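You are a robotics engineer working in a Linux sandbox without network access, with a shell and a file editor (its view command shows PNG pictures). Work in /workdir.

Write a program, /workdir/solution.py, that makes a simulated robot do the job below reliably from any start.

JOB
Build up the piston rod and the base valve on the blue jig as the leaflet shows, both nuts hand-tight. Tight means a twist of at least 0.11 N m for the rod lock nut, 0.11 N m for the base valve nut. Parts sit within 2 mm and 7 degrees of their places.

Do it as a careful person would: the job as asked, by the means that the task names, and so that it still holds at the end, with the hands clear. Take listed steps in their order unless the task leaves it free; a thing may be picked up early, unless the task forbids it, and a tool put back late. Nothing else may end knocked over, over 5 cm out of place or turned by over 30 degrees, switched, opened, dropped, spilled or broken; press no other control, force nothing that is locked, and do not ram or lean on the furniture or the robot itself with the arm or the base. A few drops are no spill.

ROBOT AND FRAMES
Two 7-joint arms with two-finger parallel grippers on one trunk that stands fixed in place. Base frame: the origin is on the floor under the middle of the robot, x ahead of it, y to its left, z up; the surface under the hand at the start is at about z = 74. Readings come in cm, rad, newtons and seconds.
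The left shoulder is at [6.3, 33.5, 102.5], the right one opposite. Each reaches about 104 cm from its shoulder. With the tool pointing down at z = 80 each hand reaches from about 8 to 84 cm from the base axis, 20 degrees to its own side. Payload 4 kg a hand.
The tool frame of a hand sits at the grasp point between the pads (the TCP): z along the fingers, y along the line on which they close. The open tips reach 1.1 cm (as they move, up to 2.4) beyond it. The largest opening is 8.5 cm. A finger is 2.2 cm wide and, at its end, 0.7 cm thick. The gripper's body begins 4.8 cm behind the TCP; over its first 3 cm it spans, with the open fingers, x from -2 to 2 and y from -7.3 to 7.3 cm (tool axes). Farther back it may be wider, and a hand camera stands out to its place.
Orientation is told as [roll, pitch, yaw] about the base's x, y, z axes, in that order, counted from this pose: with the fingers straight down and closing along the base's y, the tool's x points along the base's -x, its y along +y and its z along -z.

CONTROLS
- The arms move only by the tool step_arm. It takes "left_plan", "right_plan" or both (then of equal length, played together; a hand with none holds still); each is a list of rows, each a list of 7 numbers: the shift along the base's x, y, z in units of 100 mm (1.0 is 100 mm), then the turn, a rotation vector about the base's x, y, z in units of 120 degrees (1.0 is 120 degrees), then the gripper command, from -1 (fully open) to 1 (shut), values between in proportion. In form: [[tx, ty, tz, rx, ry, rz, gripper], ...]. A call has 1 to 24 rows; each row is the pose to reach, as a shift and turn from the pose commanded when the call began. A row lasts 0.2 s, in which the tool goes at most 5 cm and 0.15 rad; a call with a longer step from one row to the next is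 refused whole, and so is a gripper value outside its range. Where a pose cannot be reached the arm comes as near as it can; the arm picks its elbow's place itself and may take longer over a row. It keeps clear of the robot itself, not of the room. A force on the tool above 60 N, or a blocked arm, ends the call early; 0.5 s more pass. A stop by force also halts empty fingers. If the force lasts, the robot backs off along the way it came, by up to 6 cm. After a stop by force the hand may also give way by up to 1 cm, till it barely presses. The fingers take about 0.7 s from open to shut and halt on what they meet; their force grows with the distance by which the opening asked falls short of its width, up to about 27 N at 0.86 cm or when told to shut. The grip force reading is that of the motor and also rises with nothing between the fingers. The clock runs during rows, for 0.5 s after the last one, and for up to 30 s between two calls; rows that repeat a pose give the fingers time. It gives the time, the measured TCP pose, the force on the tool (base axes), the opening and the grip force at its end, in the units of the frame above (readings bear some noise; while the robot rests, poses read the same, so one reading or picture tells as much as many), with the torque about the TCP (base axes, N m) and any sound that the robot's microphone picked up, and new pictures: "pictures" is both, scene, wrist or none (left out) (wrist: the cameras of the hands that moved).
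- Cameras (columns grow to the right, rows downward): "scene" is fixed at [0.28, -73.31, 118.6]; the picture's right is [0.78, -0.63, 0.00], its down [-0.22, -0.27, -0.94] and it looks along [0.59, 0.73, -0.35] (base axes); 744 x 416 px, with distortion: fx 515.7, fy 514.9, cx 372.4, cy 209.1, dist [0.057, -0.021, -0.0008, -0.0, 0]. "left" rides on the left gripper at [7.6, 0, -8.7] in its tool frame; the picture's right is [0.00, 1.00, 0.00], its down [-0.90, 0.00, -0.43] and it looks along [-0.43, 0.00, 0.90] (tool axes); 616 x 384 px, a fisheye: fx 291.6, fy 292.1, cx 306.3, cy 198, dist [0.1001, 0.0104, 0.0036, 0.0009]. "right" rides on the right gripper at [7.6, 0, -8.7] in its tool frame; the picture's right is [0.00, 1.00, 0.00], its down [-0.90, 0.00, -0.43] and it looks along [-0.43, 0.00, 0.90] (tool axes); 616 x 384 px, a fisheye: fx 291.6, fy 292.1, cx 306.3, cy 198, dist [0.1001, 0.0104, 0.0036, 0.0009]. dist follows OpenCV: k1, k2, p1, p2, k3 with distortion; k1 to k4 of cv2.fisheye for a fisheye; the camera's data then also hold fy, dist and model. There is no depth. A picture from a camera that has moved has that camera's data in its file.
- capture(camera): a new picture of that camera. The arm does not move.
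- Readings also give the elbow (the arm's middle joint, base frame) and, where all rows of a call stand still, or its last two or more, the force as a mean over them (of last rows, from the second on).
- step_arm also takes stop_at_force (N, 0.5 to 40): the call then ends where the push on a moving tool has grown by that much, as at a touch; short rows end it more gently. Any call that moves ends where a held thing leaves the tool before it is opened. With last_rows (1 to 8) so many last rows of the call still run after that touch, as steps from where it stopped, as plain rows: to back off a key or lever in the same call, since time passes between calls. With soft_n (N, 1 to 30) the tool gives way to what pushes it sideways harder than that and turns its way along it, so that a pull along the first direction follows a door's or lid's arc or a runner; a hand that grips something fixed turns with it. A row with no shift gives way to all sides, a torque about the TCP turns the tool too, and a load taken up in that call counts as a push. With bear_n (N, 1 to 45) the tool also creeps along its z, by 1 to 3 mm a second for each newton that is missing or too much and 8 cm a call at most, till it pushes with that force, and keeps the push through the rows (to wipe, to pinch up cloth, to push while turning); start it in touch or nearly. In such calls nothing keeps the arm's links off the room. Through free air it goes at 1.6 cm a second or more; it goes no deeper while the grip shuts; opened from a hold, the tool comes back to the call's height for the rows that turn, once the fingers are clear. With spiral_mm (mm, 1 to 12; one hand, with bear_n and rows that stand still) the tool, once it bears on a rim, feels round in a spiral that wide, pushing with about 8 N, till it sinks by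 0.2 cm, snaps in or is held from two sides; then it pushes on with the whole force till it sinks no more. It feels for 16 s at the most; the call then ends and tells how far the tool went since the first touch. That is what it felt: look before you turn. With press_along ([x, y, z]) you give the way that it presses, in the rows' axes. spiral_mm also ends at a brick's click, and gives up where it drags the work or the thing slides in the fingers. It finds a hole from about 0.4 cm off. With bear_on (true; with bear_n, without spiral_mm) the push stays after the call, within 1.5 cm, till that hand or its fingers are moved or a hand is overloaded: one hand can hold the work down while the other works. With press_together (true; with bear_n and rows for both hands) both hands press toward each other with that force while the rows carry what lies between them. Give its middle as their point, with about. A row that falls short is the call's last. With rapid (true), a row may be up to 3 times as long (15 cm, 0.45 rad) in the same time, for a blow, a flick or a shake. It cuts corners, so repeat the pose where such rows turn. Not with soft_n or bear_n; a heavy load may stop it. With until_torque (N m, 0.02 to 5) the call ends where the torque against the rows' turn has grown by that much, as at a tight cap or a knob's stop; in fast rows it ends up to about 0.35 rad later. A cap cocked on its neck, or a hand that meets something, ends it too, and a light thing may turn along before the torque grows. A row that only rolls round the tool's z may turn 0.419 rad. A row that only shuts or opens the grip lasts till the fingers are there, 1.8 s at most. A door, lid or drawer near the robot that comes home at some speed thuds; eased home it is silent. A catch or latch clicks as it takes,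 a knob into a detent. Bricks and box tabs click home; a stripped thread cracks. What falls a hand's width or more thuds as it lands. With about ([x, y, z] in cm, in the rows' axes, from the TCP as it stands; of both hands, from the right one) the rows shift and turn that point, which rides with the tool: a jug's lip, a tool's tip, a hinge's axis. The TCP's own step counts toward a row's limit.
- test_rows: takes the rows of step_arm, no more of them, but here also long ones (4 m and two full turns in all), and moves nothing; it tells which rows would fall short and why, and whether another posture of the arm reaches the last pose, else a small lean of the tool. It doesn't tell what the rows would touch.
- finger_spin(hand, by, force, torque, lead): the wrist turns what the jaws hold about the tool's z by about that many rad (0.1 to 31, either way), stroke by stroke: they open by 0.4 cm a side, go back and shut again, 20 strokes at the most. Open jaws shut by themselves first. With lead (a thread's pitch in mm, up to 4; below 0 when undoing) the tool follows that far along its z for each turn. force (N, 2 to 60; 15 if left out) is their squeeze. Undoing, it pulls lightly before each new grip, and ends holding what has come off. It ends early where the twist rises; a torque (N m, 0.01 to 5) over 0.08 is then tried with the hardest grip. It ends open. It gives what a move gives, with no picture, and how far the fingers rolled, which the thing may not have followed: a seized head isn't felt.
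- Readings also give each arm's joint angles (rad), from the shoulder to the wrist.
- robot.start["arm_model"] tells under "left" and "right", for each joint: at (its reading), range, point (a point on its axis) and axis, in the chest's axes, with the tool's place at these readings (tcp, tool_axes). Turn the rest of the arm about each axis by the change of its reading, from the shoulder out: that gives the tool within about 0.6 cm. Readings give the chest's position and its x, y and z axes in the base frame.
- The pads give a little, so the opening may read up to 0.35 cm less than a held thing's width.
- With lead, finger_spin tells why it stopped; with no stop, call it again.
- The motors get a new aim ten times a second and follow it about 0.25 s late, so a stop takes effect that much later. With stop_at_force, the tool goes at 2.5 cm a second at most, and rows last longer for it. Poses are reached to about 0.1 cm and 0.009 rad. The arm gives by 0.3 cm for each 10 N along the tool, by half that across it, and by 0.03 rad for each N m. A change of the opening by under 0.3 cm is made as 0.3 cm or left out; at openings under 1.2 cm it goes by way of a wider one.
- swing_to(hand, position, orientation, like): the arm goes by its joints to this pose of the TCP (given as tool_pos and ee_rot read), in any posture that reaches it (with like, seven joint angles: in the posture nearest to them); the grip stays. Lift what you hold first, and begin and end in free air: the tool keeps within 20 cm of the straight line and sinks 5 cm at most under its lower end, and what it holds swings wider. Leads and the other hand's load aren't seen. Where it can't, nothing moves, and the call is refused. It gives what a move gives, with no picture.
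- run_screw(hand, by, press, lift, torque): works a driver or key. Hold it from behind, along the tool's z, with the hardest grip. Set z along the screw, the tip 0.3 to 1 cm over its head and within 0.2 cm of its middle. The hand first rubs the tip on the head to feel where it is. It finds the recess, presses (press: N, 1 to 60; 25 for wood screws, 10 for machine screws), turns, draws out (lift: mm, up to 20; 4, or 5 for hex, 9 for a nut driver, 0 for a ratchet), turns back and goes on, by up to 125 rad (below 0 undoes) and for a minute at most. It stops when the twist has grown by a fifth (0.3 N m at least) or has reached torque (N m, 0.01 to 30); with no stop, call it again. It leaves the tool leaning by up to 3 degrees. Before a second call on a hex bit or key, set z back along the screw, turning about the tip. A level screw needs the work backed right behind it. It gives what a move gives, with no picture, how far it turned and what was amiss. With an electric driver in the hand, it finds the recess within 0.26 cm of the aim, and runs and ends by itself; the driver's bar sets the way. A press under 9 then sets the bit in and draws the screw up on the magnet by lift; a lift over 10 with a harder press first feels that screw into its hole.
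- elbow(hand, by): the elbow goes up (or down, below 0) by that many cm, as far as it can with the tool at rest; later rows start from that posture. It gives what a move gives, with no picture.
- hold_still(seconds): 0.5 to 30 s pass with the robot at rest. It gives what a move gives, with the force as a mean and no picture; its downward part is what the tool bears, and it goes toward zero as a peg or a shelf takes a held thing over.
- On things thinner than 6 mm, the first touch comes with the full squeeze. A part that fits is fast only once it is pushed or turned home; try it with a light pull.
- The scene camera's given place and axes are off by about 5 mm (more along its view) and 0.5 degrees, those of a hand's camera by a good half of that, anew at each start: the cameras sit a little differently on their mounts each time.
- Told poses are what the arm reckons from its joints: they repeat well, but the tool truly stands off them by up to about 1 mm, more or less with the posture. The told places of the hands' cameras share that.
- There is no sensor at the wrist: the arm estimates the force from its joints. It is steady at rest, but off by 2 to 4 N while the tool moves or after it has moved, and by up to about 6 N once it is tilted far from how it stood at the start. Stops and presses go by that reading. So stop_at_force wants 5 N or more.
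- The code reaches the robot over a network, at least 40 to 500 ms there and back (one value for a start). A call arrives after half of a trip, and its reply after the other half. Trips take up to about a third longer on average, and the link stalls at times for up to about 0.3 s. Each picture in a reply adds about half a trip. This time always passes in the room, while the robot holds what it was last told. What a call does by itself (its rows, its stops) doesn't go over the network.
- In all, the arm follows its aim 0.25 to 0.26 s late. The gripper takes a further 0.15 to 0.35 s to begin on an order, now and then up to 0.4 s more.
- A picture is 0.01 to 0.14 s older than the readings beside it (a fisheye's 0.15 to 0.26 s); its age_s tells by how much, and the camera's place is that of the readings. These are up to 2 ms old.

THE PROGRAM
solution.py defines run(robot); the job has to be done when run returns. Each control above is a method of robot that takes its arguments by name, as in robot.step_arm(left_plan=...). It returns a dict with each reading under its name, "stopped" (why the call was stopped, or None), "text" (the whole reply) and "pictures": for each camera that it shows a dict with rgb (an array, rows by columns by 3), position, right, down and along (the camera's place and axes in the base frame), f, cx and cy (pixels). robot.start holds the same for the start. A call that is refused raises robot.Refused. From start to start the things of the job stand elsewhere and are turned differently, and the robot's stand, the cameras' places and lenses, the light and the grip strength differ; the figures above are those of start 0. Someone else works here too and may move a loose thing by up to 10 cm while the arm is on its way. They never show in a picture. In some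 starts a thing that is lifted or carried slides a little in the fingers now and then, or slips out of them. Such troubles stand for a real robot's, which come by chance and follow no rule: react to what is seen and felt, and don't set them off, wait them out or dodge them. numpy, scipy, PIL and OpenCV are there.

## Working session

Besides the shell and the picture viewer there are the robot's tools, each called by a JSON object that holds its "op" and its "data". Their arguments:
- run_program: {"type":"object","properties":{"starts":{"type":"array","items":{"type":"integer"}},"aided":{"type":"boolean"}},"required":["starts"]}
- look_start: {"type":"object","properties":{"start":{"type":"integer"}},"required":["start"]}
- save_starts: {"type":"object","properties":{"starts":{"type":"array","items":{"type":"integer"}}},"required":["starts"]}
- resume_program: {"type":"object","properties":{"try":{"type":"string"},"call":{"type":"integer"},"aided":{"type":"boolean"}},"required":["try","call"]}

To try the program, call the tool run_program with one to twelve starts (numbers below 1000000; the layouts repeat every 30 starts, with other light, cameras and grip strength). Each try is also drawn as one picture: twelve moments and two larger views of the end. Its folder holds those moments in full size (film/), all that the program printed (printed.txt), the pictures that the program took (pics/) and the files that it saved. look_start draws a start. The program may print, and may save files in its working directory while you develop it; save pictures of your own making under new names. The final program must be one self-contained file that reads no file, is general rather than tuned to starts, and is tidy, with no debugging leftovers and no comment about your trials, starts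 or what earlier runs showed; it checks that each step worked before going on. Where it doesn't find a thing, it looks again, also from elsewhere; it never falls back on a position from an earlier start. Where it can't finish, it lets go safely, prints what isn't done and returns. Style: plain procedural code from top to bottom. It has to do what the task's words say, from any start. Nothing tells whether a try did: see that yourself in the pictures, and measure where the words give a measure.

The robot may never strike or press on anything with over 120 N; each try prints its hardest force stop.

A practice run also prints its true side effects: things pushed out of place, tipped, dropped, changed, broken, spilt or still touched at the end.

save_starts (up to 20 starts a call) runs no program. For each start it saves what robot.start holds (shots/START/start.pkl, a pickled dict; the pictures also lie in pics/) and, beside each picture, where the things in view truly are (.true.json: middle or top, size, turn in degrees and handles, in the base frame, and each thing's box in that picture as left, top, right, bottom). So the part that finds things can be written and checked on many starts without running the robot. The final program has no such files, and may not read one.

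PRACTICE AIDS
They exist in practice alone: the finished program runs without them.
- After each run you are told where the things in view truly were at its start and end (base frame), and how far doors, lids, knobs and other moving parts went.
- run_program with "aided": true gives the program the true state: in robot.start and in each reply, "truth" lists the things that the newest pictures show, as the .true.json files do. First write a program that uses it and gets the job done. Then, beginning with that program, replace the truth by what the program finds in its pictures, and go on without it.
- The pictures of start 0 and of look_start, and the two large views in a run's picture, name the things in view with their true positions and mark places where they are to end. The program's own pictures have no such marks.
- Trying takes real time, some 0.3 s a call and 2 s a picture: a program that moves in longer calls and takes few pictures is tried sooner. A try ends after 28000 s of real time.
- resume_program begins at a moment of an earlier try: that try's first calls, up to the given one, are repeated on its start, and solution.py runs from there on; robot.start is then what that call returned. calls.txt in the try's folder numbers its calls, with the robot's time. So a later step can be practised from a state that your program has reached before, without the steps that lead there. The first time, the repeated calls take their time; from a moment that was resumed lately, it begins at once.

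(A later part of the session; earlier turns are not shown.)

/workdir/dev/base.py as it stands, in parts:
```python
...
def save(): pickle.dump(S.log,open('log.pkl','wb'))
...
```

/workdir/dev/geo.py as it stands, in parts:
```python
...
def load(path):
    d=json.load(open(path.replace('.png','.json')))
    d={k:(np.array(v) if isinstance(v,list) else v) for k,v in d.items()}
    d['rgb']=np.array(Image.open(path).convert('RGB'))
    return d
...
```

```bash
cd /workdir; df -h . | tail -1
cat > dev/p1_core.py <<'EOF'
"""Builds up the piston rod and the base valve on the blue jig.

Lengths are in cm, angles in degrees. A pose is (x, y, z, azimuth, tilt): the fingers lean
by the tilt from straight down toward the azimuth, with the hand camera on the upper side.
"""
from types import SimpleNamespace

import cv2
import numpy as np
from scipy import ndimage, optimize
from scipy.spatial.transform import Rotation

TABLE = 74.0
TRAVEL = 106.0
SIDE = {"left": 1, "right": -1}
CAMERA_PLACE = np.array([7.6, 0.0, -8.7])
CAMERA_AXES = np.array([[0, 1, 0], [-0.9026, 0, -0.4305], [-0.4305, 0, 0.9026]])
TOOL_AT_ZERO = np.diag([-1.0, 1.0, -1.0])

now = SimpleNamespace()


# ---------------------------------------------------------------- moving

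def heading(angle):
    return np.array([np.cos(np.radians(angle)), np.sin(np.radians(angle))])


def wrap(angle, period=360):
    return (angle + period / 2) % period - period / 2


def tool_axes(azimuth, tilt):
    turn = Rotation.from_euler("ZY", [azimuth, -tilt], degrees=True)
    return turn.as_matrix() @ np.diag([1.0, -1.0, -1.0])


def measured_axes(hand):
    return Rotation.from_euler("xyz", now.reply[hand + "_ee_rot"]).as_matrix() @ TOOL_AT_ZERO


def pose_of(hand):
    axes = measured_axes(hand)
    azimuth = np.degrees(np.arctan2(axes[0, 1], -axes[1, 1]))
    tilt = np.degrees(np.arctan2(axes[2, 0], -axes[2, 2]))
    return np.array([*now.reply[hand + "_tool_pos"], azimuth, tilt])


def opening(hand):
    return now.reply[hand + "_gripper_width"]


def shifted(pose, dx=0.0, dy=0.0, dz=0.0):
    return np.array(pose, float) + [dx, dy, dz, 0, 0]


def at_height(pose, z):
    return shifted(pose, dz=z - pose[2])


def rows_for(hand, poses):
    place, axes = np.array(now.reply[hand + "_tool_pos"]), measured_axes(hand)
    rows = []
    for pose in poses:
        turn = Rotation.from_matrix(tool_axes(*pose[3:]) @ axes.T).as_rotvec() / np.radians(120)
        rows.append([float(v) for v in (*(pose[:3] - place) / 10, *turn, now.grip[hand])])
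    return rows


def move(hand, *targets, step=4.5, turn=7.5, width=None, hold=0, **options):
    """Goes through the poses in straight lines; tells whether the last one was reached."""
    if width is not None:
        now.grip[hand] = float(np.clip(1 - width / 4.27, -1, 1))
    path, pose = [], pose_of(hand)
    for target in targets:
        way = np.array(target, float) - pose
        way[3] = wrap(way[3])
        count = int(max(1, np.ceil(np.linalg.norm(way[:3]) / step), np.ceil(np.hypot(*way[3:]) / turn)))
        path += [pose + way * (k + 1) / count for k in range(count)]
        pose = path[-1]
    path += [pose] * hold
    while path:
        part, path = path[:24], path[24:]
        now.reply = now.robot.step_arm(**{hand + "_plan": rows_for(hand, part)}, **options)
        miss = pose_of(hand) - part[-1]
        if now.reply["stopped"] or np.abs(miss[:3]).max() > 0.5 or np.abs(wrap(miss[3:])).max() > 2.5:
            return False
    return True


def settle(hand, pose, within=0.04):
    for _ in range(4):
        if np.abs(pose_of(hand)[:3] - pose[:3]).max() < within:
            return
        move(hand, pose)


def arm_posture(hand, pose):
    """Joint angles with the elbow straight up, the wrist's distance from the shoulder, and the elbow."""
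    side, axes, upper, fore = SIDE[hand], tool_axes(*pose[3:]), 42.1, 31.4
    shoulder = np.array([6.0, 33.0 * side, 102.5])
    wrist = np.array(pose[:3]) - 31.0 * axes[:, 2] - shoulder
    span, plane = np.linalg.norm(wrist), np.arctan2(wrist[1], wrist[0])
    bend = np.arccos(np.clip((span ** 2 - upper ** 2 - fore ** 2) / (2 * upper * fore), -1, 1))
    lean = np.arccos(wrist[2] / span) - np.arctan2(fore * np.sin(bend), upper + fore * np.cos(bend))
    rest = Rotation.from_euler("ZY", [plane, lean + bend]).as_matrix().T @ axes @ np.diag([-1.0, -1.0, 1.0])
    roll, pitch, spin = np.arctan2(rest[1, 2], rest[0, 2]), np.arccos(np.clip(rest[2, 2], -1, 1)), np.arctan2(rest[2, 1], -rest[2, 0])
    if abs(roll) > np.pi / 2:
        roll, pitch, spin = wrap(roll + np.pi, 2 * np.pi), -pitch, wrap(spin + np.pi, 2 * np.pi)
    elbow = shoulder + upper * np.array([np.sin(lean) * np.cos(plane), np.sin(lean) * np.sin(plane), np.cos(lean)])
    return np.array([-side * plane, lean, 0, bend, side * roll, pitch, side * spin]), span, elbow


def swing(hand, pose):
    """Goes by the joints to a pose in free air, ending with the elbow up."""
    orientation = Rotation.from_matrix(tool_axes(*pose[3:]) @ TOOL_AT_ZERO).as_euler("xyz")
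    try:
        now.reply = now.robot.swing_to(hand=hand, position=[float(v) for v in pose[:3]],
                                       orientation=orientation.tolist(), like=arm_posture(hand, pose)[0].tolist())
    except now.robot.Refused:
        return False
    return np.abs(pose_of(hand)[:3] - pose[:3]).max() < 1


def rise(hand):
    pose = pose_of(hand)
    if pose[2] < TRAVEL - 1:
        move(hand, at_height(pose, TRAVEL))


def park(hand):
    rest = np.array([30, 52 * SIDE[hand], 110, 0, 10.0])
    if np.linalg.norm(pose_of(hand)[:3] - rest[:3]) > 3:
        rise(hand)
        if not swing(hand, rest):
            move(hand, rest)


# ---------------------------------------------------------------- cameras

def mounted(view, mount):
    """The view with its camera placed by the tool's pose and a correction of the mount."""
    axes = CAMERA_AXES @ Rotation.from_rotvec(mount[3:]).as_matrix().T @ view["tool"].T
    return dict(view, axes=axes, place=view["tcp"] + view["tool"] @ (CAMERA_PLACE + mount[:3]))


def look(hand):
    now.reply = now.robot.capture(camera=hand)
    view = dict(now.reply["pictures"][hand], hand=hand, tool=measured_axes(hand), opening=opening(hand),
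                tcp=np.array(now.reply[hand + "_tool_pos"]))
    return mounted(view, now.mount[hand])


def project(view, points):
    local = (np.asarray(points, float) - view["place"]) @ view["axes"].T
    off = np.hypot(local[..., 0], local[..., 1]) + 1e-9
    angle = np.arctan2(off, local[..., 2])
    scale = angle * np.polyval([*view["dist"][3::-1], 1], angle ** 2) / off
    return local[..., :2] * scale[..., None] * [view["f"], view["fy"]] + [view["cx"], view["cy"]]


def camera_over(x, y, z, azimuth, tilt):
    """The pose that puts the hand's camera at this place."""
    return np.array([*(np.array([x, y, z]) - tool_axes(azimuth, tilt) @ CAMERA_PLACE), azimuth, tilt])

EOF
cat > dev/tail.py <<'EOF'

# ======== dev only
import pickle as _pk, traceback as _tb
np.set_printoptions(precision=2,suppress=True,linewidth=220)
_LOG=[]
_look=look
def look(hand):
    v=_look(hand); _LOG.append(dict({k:x for k,x in v.items() if k!='rgb'},clock=now.reply['clock'],truth=now.reply.get('truth'),tag=getattr(now,'tag',''),sum=int(v['rgb'].astype(np.int64).sum()))); return v
_run=run
def run(robot):
    try: _run(robot)
    finally: _pk.dump(_LOG,open('views.pkl','wb'))
EOF
cat dev/p1_core.py > solution.py; cat >> solution.py <<'EOF'
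def run(robot):
    now.robot,now.reply=robot,robot.start
    now.grip={h:-1. for h in SIDE}; now.mount={h:np.zeros(6) for h in SIDE}
    for h in SIDE:
        park(h); print(h,now.reply['clock'],now.reply[h+'_joint angles'],pose_of(h))
    for h,s in SIDE.items():
        for k,(x,y) in enumerate([(40,38),(60,38),(80,38),(78,12),(60,12),(40,12)]):
            q=camera_over(x,s*y,117,0,30)
            ok=swing(h,q) if k==0 else move(h,q,hold=1)
            look(h)
            if not ok: print('fail',h,x,y,now.reply['text'][-300:])
        park(h)
    print(now.reply['clock'],list(now.reply.keys()))
EOF
cat dev/tail.py >> solution.py
```

```text
/dev/vda        252G  1.6G   80G   2% /
```

{"op": "run_program", "data": {"starts": [31,34,46,50], "aided": true}}

```text
start 31: the program crashed; ended at 16 s after 4 calls; force stops 0; side effects: none; picture: runs/016_start31/film.png
truly, at the start (base frame, cm): foam buffer middle [53.7, 16.3, 75.3], turned -178.0 degrees; striker cap middle [69.1, 5.4, 74.5], turned -122.0 degrees; rod seal middle [46.0, -0.7, 74.4], turned 19.0 degrees; guide bush middle [45.7, 23.2, 75.0], turned 108.0 degrees; rebound bumper middle [36.4, -4.3, 74.5], turned -50.0 degrees; top-out spring middle [84.2, 12.0, 75.3], turned 169.0 degrees; spring collar middle [76.3, 13.8, 74.4], turned -9.0 degrees; stop plate middle [66.8, -40.1, 76.1], turned -78.0 degrees; small valve disc middle [64.5, -29.1, 76.0], turned -78.0 degrees; large valve disc middle [70.0, -28.0, 76.0], turned -78.0 degrees; banded piston middle [40.1, -32.8, 74.7], turned -122.0 degrees; large valve disc middle [71.1, -33.4, 76.0], turned -78.0 degrees; small valve disc middle [65.6, -34.6, 76.0], turned -78.0 degrees; spacer sleeve middle [55.0,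 -18.9, 74.5], turned -78.0 degrees; valve body middle [49.6, -17.4, 74.5], turned 163.0 degrees; large valve disc middle [72.3, -38.9, 76.0], turned -78.0 degrees
truly, at the end (base frame, cm): foam buffer middle [53.7, 16.3, 75.3], turned -178.0 degrees; striker cap middle [69.1, 5.4, 74.5], turned -122.0 degrees; rod seal middle [46.0, -0.7, 74.4], turned 19.0 degrees; guide bush middle [45.7, 23.2, 75.0], turned 108.0 degrees; rebound bumper middle [36.4, -4.3, 74.5], turned -50.0 degrees; top-out spring middle [84.2, 12.0, 75.3], turned 169.0 degrees; spring collar middle [76.3, 13.8, 74.4], turned -9.0 degrees; stop plate middle [66.8, -40.1, 76.1], turned -78.0 degrees; small valve disc middle [64.5, -29.1, 76.0], turned -78.0 degrees; large valve disc middle [70.0, -28.0, 76.0], turned -78.0 degrees; banded piston middle [40.1, -32.8, 74.7], turned -122.0 degrees; large valve disc middle [71.1, -33.4, 76.0], turned -78.0 degrees; small valve disc middle [65.6, -34.6, 76.0], turned -78.0 degrees; spacer sleeve middle [55.0, -18.9, 74.5], turned -78.0 degrees; valve body middle [49.6, -17.4, 74.5], turned 163.0 degrees; large valve disc middle [72.3, -38.9, 76.0], turned -78.0 degrees
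left 5.7 [-0.777, -0.112, 0.023, 1.805, -0.127, 1.326, 0.827] [ 29.94  52.02 109.95  -0.3   10.14]
right 13.7 [-0.749, -0.112, 0.047, 1.805, -0.126, 1.325, 0.819] [ 30.01 -52.04 109.97  -0.09  10.14]
Traceback (most recent call last):
  File "solution.py", line 189, in run
    try: _run(robot)
         ~~~~^^^^^^^
  File "solution.py", line 175, in run
    look(h)
    ~~~~^^^
  File "solution.py", line 186, in look
    v=_look(hand); _LOG.append(dict({k:x for k,x in v.items() if k!='rgb'},clock=now.reply['clock'],truth=now.reply.get('truth'),tag=getattr(now,'tag',''),sum=int(v['rgb'].astype(np.int64).sum()))); return v
  File "solution.py", line 149, in look
    view = dict(now.reply["pictures"][hand], hand=hand, tool=measured_axes(hand), opening=opening(hand),
                                                             ~~~~~~~~~~~~~^^^^^^
  File "solution.py", line 39, in measured_axes
    return Rotation.from_euler("xyz", now.reply[hand + "_ee_rot"]).as_matrix() @ TOOL_AT_ZERO
                                      ~~~~~~~~~^^^^^^^^^^^^^^^^^^
KeyError: 'left_ee_rot'

start 34: the program crashed; ended at 13 s after 4 calls; force stops 0; side effects: none; picture: runs/016_start34/film.png
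truly, at the start (base frame, cm): foam buffer middle [63.3, 37.9, 75.3], turned 13.0 degrees; striker cap middle [64.7, 30.8, 74.5], turned -54.0 degrees; rod seal middle [55.6, 38.2, 74.4], turned -154.0 degrees; guide bush middle [67.3, 50.1, 75.0], turned -91.0 degrees; rebound bumper middle [73.4, 28.7, 74.5], turned -15.0 degrees; top-out spring middle [73.6, 10.1, 75.3], turned 48.0 degrees; spring collar middle [48.8, 26.1, 74.4], turned -55.0 degrees; stop plate middle [63.3, -18.8, 76.1], turned -95.0 degrees; small valve disc middle [64.2, -7.6, 76.0], turned -95.0 degrees; large valve disc middle [69.8, -8.1, 76.0], turned -95.0 degrees; banded piston middle [48.8, -1.2, 74.7], turned -87.0 degrees; large valve disc middle [69.3, -13.7, 76.0], turned -95.0 degrees; small valve disc middle [63.8, -13.2, 76.0], turned -95.0 degrees; spacer sleeve middle [41.7, -6.6, 74.5], turned 176.0 degrees; valve body middle [66.2, -0.7, 74.5], turned 180.0 degrees; large valve disc middle [68.9, -19.2, 76.0], turned -95.0 degrees
truly, at the end (base frame, cm): foam buffer middle [63.3, 37.9, 75.3], turned 13.0 degrees; striker cap middle [64.7, 30.8, 74.5], turned -54.0 degrees; rod seal middle [55.6, 38.2, 74.4], turned -154.0 degrees; guide bush middle [67.3, 50.1, 75.0], turned -91.0 degrees; rebound bumper middle [73.4, 28.7, 74.5], turned -15.0 degrees; top-out spring middle [73.6, 10.1, 75.3], turned 48.0 degrees; spring collar middle [48.8, 26.1, 74.4], turned -55.0 degrees; stop plate middle [63.3, -18.8, 76.1], turned -95.0 degrees; small valve disc middle [64.2, -7.6, 76.0], turned -95.0 degrees; large valve disc middle [69.8, -8.1, 76.0], turned -95.0 degrees; banded piston middle [48.8, -1.2, 74.7], turned -87.0 degrees; large valve disc middle [69.3, -13.7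, 76.0], turned -95.0 degrees; small valve disc middle [63.8, -13.2, 76.0], turned -95.0 degrees; spacer sleeve middle [41.7, -6.6, 74.5], turned 176.0 degrees; valve body middle [66.2, -0.7, 74.5], turned 180.0 degrees; large valve disc middle [68.9, -19.2, 76.0], turned -95.0 degrees
left 5.4 [-0.785, -0.11, 0.01, 1.803, -0.122, 1.326, 0.817] [ 29.99  51.99 109.96   0.05   9.91]
right 10.7 [-0.773, -0.112, 0.024, 1.803, -0.126, 1.328, 0.82] [ 29.99 -52.01 110.03  -0.03  10.03]
Traceback (most recent call last):
  File "solution.py", line 189, in run
    try: _run(robot)
         ~~~~^^^^^^^
  File "solution.py", line 175, in run
    look(h)
    ~~~~^^^
  File "solution.py", line 186, in look
    v=_look(hand); _LOG.append(dict({k:x for k,x in v.items() if k!='rgb'},clock=now.reply['clock'],truth=now.reply.get('truth'),tag=getattr(now,'tag',''),sum=int(v['rgb'].astype(np.int64).sum()))); return v
  File "solution.py", line 149, in look
    view = dict(now.reply["pictures"][hand], hand=hand, tool=measured_axes(hand), opening=opening(hand),
                                                             ~~~~~~~~~~~~~^^^^^^
  File "solution.py", line 39, in measured_axes
    return Rotation.from_euler("xyz", now.reply[hand + "_ee_rot"]).as_matrix() @ TOOL_AT_ZERO
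                                      ~~~~~~~~~^^^^^^^^^^^^^^^^^^
KeyError: 'left_ee_rot'

start 46: the program crashed; ended at 17 s after 4 calls; force stops 0; side effects: none; picture: runs/016_start46/film.png
truly, at the start (base frame, cm): foam buffer middle [73.5, 4.1, 75.3], turned 135.0 degrees; striker cap middle [77.8, 26.6, 74.5], turned 165.0 degrees; rod seal middle [52.2, -12.5, 74.4], turned -22.0 degrees; guide bush middle [61.6, 14.2, 75.0], turned -121.0 degrees; rebound bumper middle [77.5, -16.5, 74.5], turned 45.0 degrees; top-out spring middle [43.6, 3.2, 75.3], turned -5.0 degrees; spring collar middle [45.8, -11.5, 74.4], turned 4.0 degrees; stop plate middle [67.3, -41.9, 76.1], turned -90.0 degrees; small valve disc middle [67.3, -30.8, 76.0], turned -90.0 degrees; large valve disc middle [72.9, -30.7, 76.0], turned -90.0 degrees; banded piston middle [72.8, -10.1, 74.7], turned 88.0 degrees; large valve disc middle [72.9, -36.3, 76.0], turned -90.0 degrees; small valve disc middle [67.3, -36.4, 76.0], turned -90.0 degrees; spacer sleeve middle [78.9, -22.8, 74.5], turned 158.0 degrees; valve body middle [44.3, -41.7, 74.5], turned 115.0 degrees; large valve disc middle [72.9, -41.9, 76.0], turned -90.0 degrees
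truly, at the end (base frame, cm): foam buffer middle [73.5, 4.1, 75.3], turned 135.0 degrees; striker cap middle [77.8, 26.6, 74.5], turned 165.0 degrees; rod seal middle [52.2, -12.5, 74.4], turned -22.0 degrees; guide bush middle [61.6, 14.2, 75.0], turned -121.0 degrees; rebound bumper middle [77.5, -16.5, 74.5], turned 45.0 degrees; top-out spring middle [43.6, 3.2, 75.3], turned -5.0 degrees; spring collar middle [45.8, -11.5, 74.4], turned 4.0 degrees; stop plate middle [67.3, -41.9, 76.1], turned -90.0 degrees; small valve disc middle [67.3, -30.8, 76.0], turned -90.0 degrees; large valve disc middle [72.9, -30.7, 76.0], turned -90.0 degrees; banded piston middle [72.8, -10.1, 74.7], turned 88.0 degrees; large valve disc middle [72.9, -36.3, 76.0], turned -90.0 degrees; small valve disc middle [67.3, -36.4, 76.0], turned -90.0 degrees; spacer sleeve middle [78.9, -22.8, 74.5], turned 158.0 degrees; valve body middle [44.3, -41.7, 74.5], turned 115.0 degrees; large valve disc middle [72.9, -41.9, 76.0], turned -90.0 degrees
left 5.8 [-0.742, -0.112, 0.051, 1.805, -0.12, 1.326, 0.81] [ 29.97  52.03 110.02   0.23  10.03]
right 13.9 [-0.757, -0.11, 0.037, 1.805, -0.122, 1.326, 0.817] [ 29.99 -51.97 109.95   0.07   9.91]
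Traceback (most recent call last):
  File "solution.py", line 189, in run
    try: _run(robot)
         ~~~~^^^^^^^
  File "solution.py", line 175, in run
    look(h)
    ~~~~^^^
  File "solution.py", line 186, in look
    v=_look(hand); _LOG.append(dict({k:x for k,x in v.items() if k!='rgb'},clock=now.reply['clock'],truth=now.reply.get('truth'),tag=getattr(now,'tag',''),sum=int(v['rgb'].astype(np.int64).sum()))); return v
  File "solution.py", line 149, in look
    view = dict(now.reply["pictures"][hand], hand=hand, tool=measured_axes(hand), opening=opening(hand),
                                                             ~~~~~~~~~~~~~^^^^^^
  File "solution.py", line 39, in measured_axes
    return Rotation.from_euler("xyz", now.reply[hand + "_ee_rot"]).as_matrix() @ TOOL_AT_ZERO
                                      ~~~~~~~~~^^^^^^^^^^^^^^^^^^
KeyError: 'left_ee_rot'

start 50: the program crashed; ended at 14 s after 4 calls; force stops 0; side effects: none; picture: runs/016_start50/film.png
truly, at the start (base frame, cm): foam buffer middle [41.3, 31.3, 75.3], turned -26.0 degrees; striker cap middle [48.7, 1.3, 74.5], turned -83.0 degrees; rod seal middle [71.5, 21.0, 74.4], turned -12.0 degrees; guide bush middle [59.0, 27.6, 75.0], turned -84.0 degrees; rebound bumper middle [79.1, 27.5, 74.5], turned -113.0 degrees; top-out spring middle [73.7, -6.7, 75.3], turned -51.0 degrees; spring collar middle [60.0, 16.5, 74.4], turned -92.0 degrees; stop plate middle [66.4, -30.1, 76.1], turned -83.0 degrees; small valve disc middle [65.0, -18.9, 76.0], turned -83.0 degrees; large valve disc middle [70.6, -18.3, 76.0], turned -83.0 degrees; banded piston middle [48.6, -6.0, 74.7], turned 100.0 degrees; large valve disc middle [71.2, -23.8, 76.0], turned -83.0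 degrees; small valve disc middle [65.7, -24.5, 76.0], turned -83.0 degrees; spacer sleeve middle [49.5, 10.7, 74.5], turned -137.0 degrees; valve body middle [53.4, -25.4, 74.5], turned -138.0 degrees; large valve disc middle [71.9, -29.4, 76.0], turned -83.0 degrees
truly, at the end (base frame, cm): foam buffer middle [41.3, 31.3, 75.3], turned -26.0 degrees; striker cap middle [48.7, 1.3, 74.5], turned -83.0 degrees; rod seal middle [71.5, 21.0, 74.4], turned -12.0 degrees; guide bush middle [59.0, 27.6, 75.0], turned -84.0 degrees; rebound bumper middle [79.1, 27.5, 74.5], turned -113.0 degrees; top-out spring middle [73.7, -6.7, 75.3], turned -51.0 degrees; spring collar middle [60.0, 16.5, 74.4], turned -92.0 degrees; stop plate middle [66.4, -30.1, 76.1], turned -83.0 degrees; small valve disc middle [65.0, -18.9, 76.0], turned -83.0 degrees; large valve disc middle [70.6, -18.3, 76.0], turned -83.0 degrees; banded piston middle [48.6, -6.0, 74.7], turned 100.0 degrees; large valve disc middle [71.2, -23.8, 76.0], turned -83.0 degrees; small valve disc middle [65.7, -24.5, 76.0], turned -83.0 degrees; spacer sleeve middle [49.5, 10.7, 74.5], turned -137.0 degrees; valve body middle [53.4, -25.4, 74.5], turned -138.0 degrees; large valve disc middle [71.9, -29.4, 76.0], turned -83.0 degrees
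left 5.8 [-0.784, -0.112, 0.014, 1.803, -0.126, 1.326, 0.819] [ 29.98  52.01 110.01   0.1   10.03]
right 11.6 [-0.852, -0.106, -0.042, 1.799, -0.138, 1.332, 0.836] [ 30.01 -52.02 110.01   0.13   9.97]
Traceback (most recent call last):
  File "solution.py", line 189, in run
    try: _run(robot)
         ~~~~^^^^^^^
  File "solution.py", line 175, in run
    look(h)
    ~~~~^^^
  File "solution.py", line 186, in look
    v=_look(hand); _LOG.append(dict({k:x for k,x in v.items() if k!='rgb'},clock=now.reply['clock'],truth=now.reply.get('truth'),tag=getattr(now,'tag',''),sum=int(v['rgb'].astype(np.int64).sum()))); return v
  File "solution.py", line 149, in look
    view = dict(now.reply["pictures"][hand], hand=hand, tool=measured_axes(hand), opening=opening(hand),
                                                             ~~~~~~~~~~~~~^^^^^^
  File "solution.py", line 39, in measured_axes
    return Rotation.from_euler("xyz", now.reply[hand + "_ee_rot"]).as_matrix() @ TOOL_AT_ZERO
                                      ~~~~~~~~~^^^^^^^^^^^^^^^^^^
KeyError: 'left_ee_rot'
```

```bash
cd /workdir; python3 - <<'EOF'
import re
for f in ('dev/p1_core.py','solution.py'):
    s=open(f).read()
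    s=s.replace('now.reply = now.robot.capture(camera=hand)','now.reply = now.robot.step_arm(**{hand + "_plan": [[0, 0, 0, 0, 0, 0, now.grip[hand]]]}, pictures="wrist")')
    s=s.replace("park(h); print(h,now.reply['clock'],now.reply[h+'_joint angles'],pose_of(h))","park(h)").replace("print(now.reply['clock'],list(now.reply.keys()))","").replace("move(h,q,hold=1)","move(h,q)")
    open(f,'w').write(s)
EOF
```

```text
(no output)
```

{"op": "run_program", "data": {"starts": [31,34,46,50], "aided": true}}

```text
start 31: the program ran to its end; ended at 62 s after 28 calls; force stops 0; side effects: none; picture: runs/017_start31/film.png
truly, at the start (base frame, cm): foam buffer middle [53.7, 16.3, 75.3], turned -178.0 degrees; striker cap middle [69.1, 5.4, 74.5], turned -122.0 degrees; rod seal middle [46.0, -0.7, 74.4], turned 19.0 degrees; guide bush middle [45.7, 23.2, 75.0], turned 108.0 degrees; rebound bumper middle [36.4, -4.3, 74.5], turned -50.0 degrees; top-out spring middle [84.2, 12.0, 75.3], turned 169.0 degrees; spring collar middle [76.3, 13.8, 74.4], turned -9.0 degrees; stop plate middle [66.8, -40.1, 76.1], turned -78.0 degrees; small valve disc middle [64.5, -29.1, 76.0], turned -78.0 degrees; large valve disc middle [70.0, -28.0, 76.0], turned -78.0 degrees; banded piston middle [40.1, -32.8, 74.7], turned -122.0 degrees; large valve disc middle [71.1, -33.4, 76.0], turned -78.0 degrees; small valve disc middle [65.6, -34.6, 76.0], turned -78.0 degrees; spacer sleeve middle [55.0, -18.9, 74.5], turned -78.0 degrees; valve body middle [49.6, -17.4, 74.5], turned 163.0 degrees; large valve disc middle [72.3, -38.9, 76.0], turned -78.0 degrees
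truly, at the end (base frame, cm): foam buffer middle [53.7, 16.3, 75.3], turned -178.0 degrees; striker cap middle [69.1, 5.4, 74.5], turned -122.0 degrees; rod seal middle [46.0, -0.7, 74.4], turned 19.0 degrees; guide bush middle [45.7, 23.2, 75.0], turned 108.0 degrees; rebound bumper middle [36.4, -4.3, 74.5], turned -50.0 degrees; top-out spring middle [84.2, 12.0, 75.3], turned 169.0 degrees; spring collar middle [76.3, 13.8, 74.4], turned -9.0 degrees; stop plate middle [66.8, -40.1, 76.1], turned -78.0 degrees; small valve disc middle [64.5, -29.1, 76.0], turned -78.0 degrees; large valve disc middle [70.0, -28.0, 76.0], turned -78.0 degrees; banded piston middle [40.1, -32.8, 74.7], turned -122.0 degrees; large valve disc middle [71.1, -33.4, 76.0], turned -78.0 degrees; small valve disc middle [65.6, -34.6, 76.0], turned -78.0 degrees; spacer sleeve middle [55.0, -18.9, 74.5], turned -78.0 degrees; valve body middle [49.6, -17.4, 74.5], turned 163.0 degrees; large valve disc middle [72.3, -38.9, 76.0], turned -78.0 degrees

start 34: the program ran to its end; ended at 57 s after 28 calls; force stops 0; side effects: none; picture: runs/017_start34/film.png
truly, at the start (base frame, cm): foam buffer middle [63.3, 37.9, 75.3], turned 13.0 degrees; striker cap middle [64.7, 30.8, 74.5], turned -54.0 degrees; rod seal middle [55.6, 38.2, 74.4], turned -154.0 degrees; guide bush middle [67.3, 50.1, 75.0], turned -91.0 degrees; rebound bumper middle [73.4, 28.7, 74.5], turned -15.0 degrees; top-out spring middle [73.6, 10.1, 75.3], turned 48.0 degrees; spring collar middle [48.8, 26.1, 74.4], turned -55.0 degrees; stop plate middle [63.3, -18.8, 76.1], turned -95.0 degrees; small valve disc middle [64.2, -7.6, 76.0], turned -95.0 degrees; large valve disc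 middle [69.8, -8.1, 76.0], turned -95.0 degrees; banded piston middle [48.8, -1.2, 74.7], turned -87.0 degrees; large valve disc middle [69.3, -13.7, 76.0], turned -95.0 degrees; small valve disc middle [63.8, -13.2, 76.0], turned -95.0 degrees; spacer sleeve middle [41.7, -6.6, 74.5], turned 176.0 degrees; valve body middle [66.2, -0.7, 74.5], turned 180.0 degrees; large valve disc middle [68.9, -19.2, 76.0], turned -95.0 degrees
truly, at the end (base frame, cm): foam buffer middle [63.3, 37.9, 75.3], turned 13.0 degrees; striker cap middle [64.7, 30.8, 74.5], turned -54.0 degrees; rod seal middle [55.6, 38.2, 74.4], turned -154.0 degrees; guide bush middle [67.3, 50.1, 75.0], turned -91.0 degrees; rebound bumper middle [73.4, 28.7, 74.5], turned -15.0 degrees; top-out spring middle [73.6, 10.1, 75.3], turned 48.0 degrees; spring collar middle [48.8, 26.1, 74.4], turned -55.0 degrees; stop plate middle [63.3, -18.8, 76.1], turned -95.0 degrees; small valve disc middle [64.2, -7.6, 76.0], turned -95.0 degrees; large valve disc middle [69.8, -8.1, 76.0], turned -95.0 degrees; banded piston middle [48.8, -1.2, 74.7], turned -87.0 degrees; large valve disc middle [69.3, -13.7, 76.0], turned -95.0 degrees; small valve disc middle [63.8, -13.2, 76.0], turned -95.0 degrees; spacer sleeve middle [41.7, -6.6, 74.5], turned 176.0 degrees; valve body middle [66.2, -0.7, 74.5], turned 180.0 degrees; large valve disc middle [68.9, -19.2, 76.0], turned -95.0 degrees

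start 46: the program ran to its end; ended at 62 s after 28 calls; force stops 0; side effects: none; picture: runs/017_start46/film.png
truly, at the start (base frame, cm): foam buffer middle [73.5, 4.1, 75.3], turned 135.0 degrees; striker cap middle [77.8, 26.6, 74.5], turned 165.0 degrees; rod seal middle [52.2, -12.5, 74.4], turned -22.0 degrees; guide bush middle [61.6, 14.2, 75.0], turned -121.0 degrees; rebound bumper middle [77.5, -16.5, 74.5], turned 45.0 degrees; top-out spring middle [43.6, 3.2, 75.3], turned -5.0 degrees; spring collar middle [45.8, -11.5, 74.4], turned 4.0 degrees; stop plate middle [67.3, -41.9, 76.1], turned -90.0 degrees; small valve disc middle [67.3, -30.8, 76.0], turned -90.0 degrees; large valve disc middle [72.9, -30.7, 76.0], turned -90.0 degrees; banded piston middle [72.8, -10.1, 74.7], turned 88.0 degrees; large valve disc middle [72.9, -36.3, 76.0], turned -90.0 degrees; small valve disc middle [67.3, -36.4, 76.0], turned -90.0 degrees; spacer sleeve middle [78.9, -22.8, 74.5], turned 158.0 degrees; valve body middle [44.3, -41.7, 74.5], turned 115.0 degrees; large valve disc middle [72.9, -41.9, 76.0], turned -90.0 degrees
truly, at the end (base frame, cm): foam buffer middle [73.5, 4.1, 75.3], turned 135.0 degrees; striker cap middle [77.8, 26.6, 74.5], turned 165.0 degrees; rod seal middle [52.2, -12.5, 74.4], turned -22.0 degrees; guide bush middle [61.6, 14.2, 75.0], turned -121.0 degrees; rebound bumper middle [77.5, -16.5, 74.5], turned 45.0 degrees; top-out spring middle [43.6, 3.2, 75.3], turned -5.0 degrees; spring collar middle [45.8, -11.5, 74.4], turned 4.0 degrees; stop plate middle [67.3, -41.9, 76.1], turned -90.0 degrees; small valve disc middle [67.3, -30.8, 76.0], turned -90.0 degrees; large valve disc middle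 [72.9, -30.7, 76.0], turned -90.0 degrees; banded piston middle [72.8, -10.1, 74.7], turned 88.0 degrees; large valve disc middle [72.9, -36.3, 76.0], turned -90.0 degrees; small valve disc middle [67.3, -36.4, 76.0], turned -90.0 degrees; spacer sleeve middle [78.9, -22.8, 74.5], turned 158.0 degrees; valve body middle [44.3, -41.7, 74.5], turned 115.0 degrees; large valve disc middle [72.9, -41.9, 76.0], turned -90.0 degrees

start 50: the program ran to its end; ended at 64 s after 28 calls; force stops 0; side effects: none; picture: runs/017_start50/film.png
truly, at the start (base frame, cm): foam buffer middle [41.3, 31.3, 75.3], turned -26.0 degrees; striker cap middle [48.7, 1.3, 74.5], turned -83.0 degrees; rod seal middle [71.5, 21.0, 74.4], turned -12.0 degrees; guide bush middle [59.0, 27.6, 75.0], turned -84.0 degrees; rebound bumper middle [79.1, 27.5, 74.5], turned -113.0 degrees; top-out spring middle [73.7, -6.7, 75.3], turned -51.0 degrees; spring collar middle [60.0, 16.5, 74.4], turned -92.0 degrees; stop plate middle [66.4, -30.1, 76.1], turned -83.0 degrees; small valve disc middle [65.0, -18.9, 76.0], turned -83.0 degrees; large valve disc middle [70.6, -18.3, 76.0], turned -83.0 degrees; banded piston middle [48.6, -6.0, 74.7], turned 100.0 degrees; large valve disc middle [71.2, -23.8, 76.0], turned -83.0 degrees; small valve disc middle [65.7, -24.5, 76.0], turned -83.0 degrees; spacer sleeve middle [49.5, 10.7, 74.5], turned -137.0 degrees; valve body middle [53.4, -25.4, 74.5], turned -138.0 degrees; large valve disc middle [71.9, -29.4, 76.0], turned -83.0 degrees
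truly, at the end (base frame, cm): foam buffer middle [41.3, 31.3, 75.3], turned -26.0 degrees; striker cap middle [48.7, 1.3, 74.5], turned -83.0 degrees; rod seal middle [71.5, 21.0, 74.4], turned -12.0 degrees; guide bush middle [59.0, 27.6, 75.0], turned -84.0 degrees; rebound bumper middle [79.1, 27.5, 74.5], turned -113.0 degrees; top-out spring middle [73.7, -6.7, 75.3], turned -51.0 degrees; spring collar middle [60.0, 16.5, 74.4], turned -92.0 degrees; stop plate middle [66.4, -30.1, 76.1], turned -83.0 degrees; small valve disc middle [65.0, -18.9, 76.0], turned -83.0 degrees; large valve disc middle [70.6, -18.3, 76.0], turned -83.0 degrees; banded piston middle [48.6, -6.0, 74.7], turned 100.0 degrees; large valve disc middle [71.2, -23.8, 76.0], turned -83.0 degrees; small valve disc middle [65.7, -24.5, 76.0], turned -83.0 degrees; spacer sleeve middle [49.5, 10.7, 74.5], turned -137.0 degrees; valve body middle [53.4, -25.4, 74.5], turned -138.0 degrees; large valve disc middle [71.9, -29.4, 76.0], turned -83.0 degrees
```

```bash
ls /workdir/runs/017_start31 /workdir/runs/017_start31/pics | head -30
```

```text
/workdir/runs/017_start31:
calls.txt
film
film.png
pics
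printed.txt
solution.py
views.pkl

/workdir/runs/017_start31/pics:
000_left.json
000_left.png
000_right.json
000_right.png
000_scene.json
000_scene.png
006_left.json
006_left.png
009_left.json
009_left.png
011_left.json
011_left.png
014_left.json
014_left.png
016_left.json
016_left.png
018_left.json
018_left.png
023_right.json
023_right.png
```

```bash
cd /workdir/dev
cat > dio.py <<'EOF'
import pickle,glob,numpy as np,cv2
from PIL import Image
np.set_printoptions(precision=2,suppress=True,linewidth=220)
def views(run):
    run=run if '/' in run else '/workdir/runs/'+run
    L=pickle.load(open(run+'/views.pkl','rb')); P={}
    for f in glob.glob(run+'/pics/*.png'):
        if 'scene' in f: continue
        a=np.array(Image.open(f).convert('RGB')); P[int(a.astype(np.int64).sum())]=(a,f)
    out=[]
    for v in L:
        if v['sum'] in P: v['rgb'],v['file']=P[v['sum']]; out.append(v)
    return out
def grid(ims,cols,out):
    h=max(i.shape[0] for i in ims); w=max(i.shape[1] for i in ims)
    W=np.zeros((h*((len(ims)+cols-1)//cols),w*cols,3),np.uint8)
    for k,i in enumerate(ims):
        if i.ndim==2: i=np.dstack([i]*3)
        W[k//cols*h:k//cols*h+i.shape[0],k%cols*w:k%cols*w+i.shape[1]]=np.clip(i,0,255)
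    Image.fromarray(W).save(out)
EOF
python3 - <<'EOF'
from dio import *
from p1_core import *
V=views('017_start46'); print(len(V)); grid([v['rgb'] for v in V],3,'/tmp/a.png')
ims=[]
for r in (31,34,46,50):
    V=views(f'017_start{r}')
    X,Y=np.meshgrid(np.arange(110,20,-.15),np.arange(70,-70,-.15),indexing='ij'); P=np.stack([X,Y,0*X+74.5],-1)
    best=np.full(X.shape,1e9); im=np.zeros(X.shape+(3,),np.uint8)
    for v in V:
        uv=project(v,P).astype(np.float32); d=np.hypot(X-v['place'][0]-5,Y-v['place'][1])+1e3*((uv[...,1]>290)|(uv[...,1]<0)|(uv[...,0]<0)|(uv[...,0]>615))
        m=d<best; best[m]=d[m]; im[m]=cv2.remap(v['rgb'],uv[...,0],uv[...,1],cv2.INTER_LINEAR)[m]
    ims.append(im)
grid(ims,2,'/tmp/b.png')
EOF
```

```text
12
```

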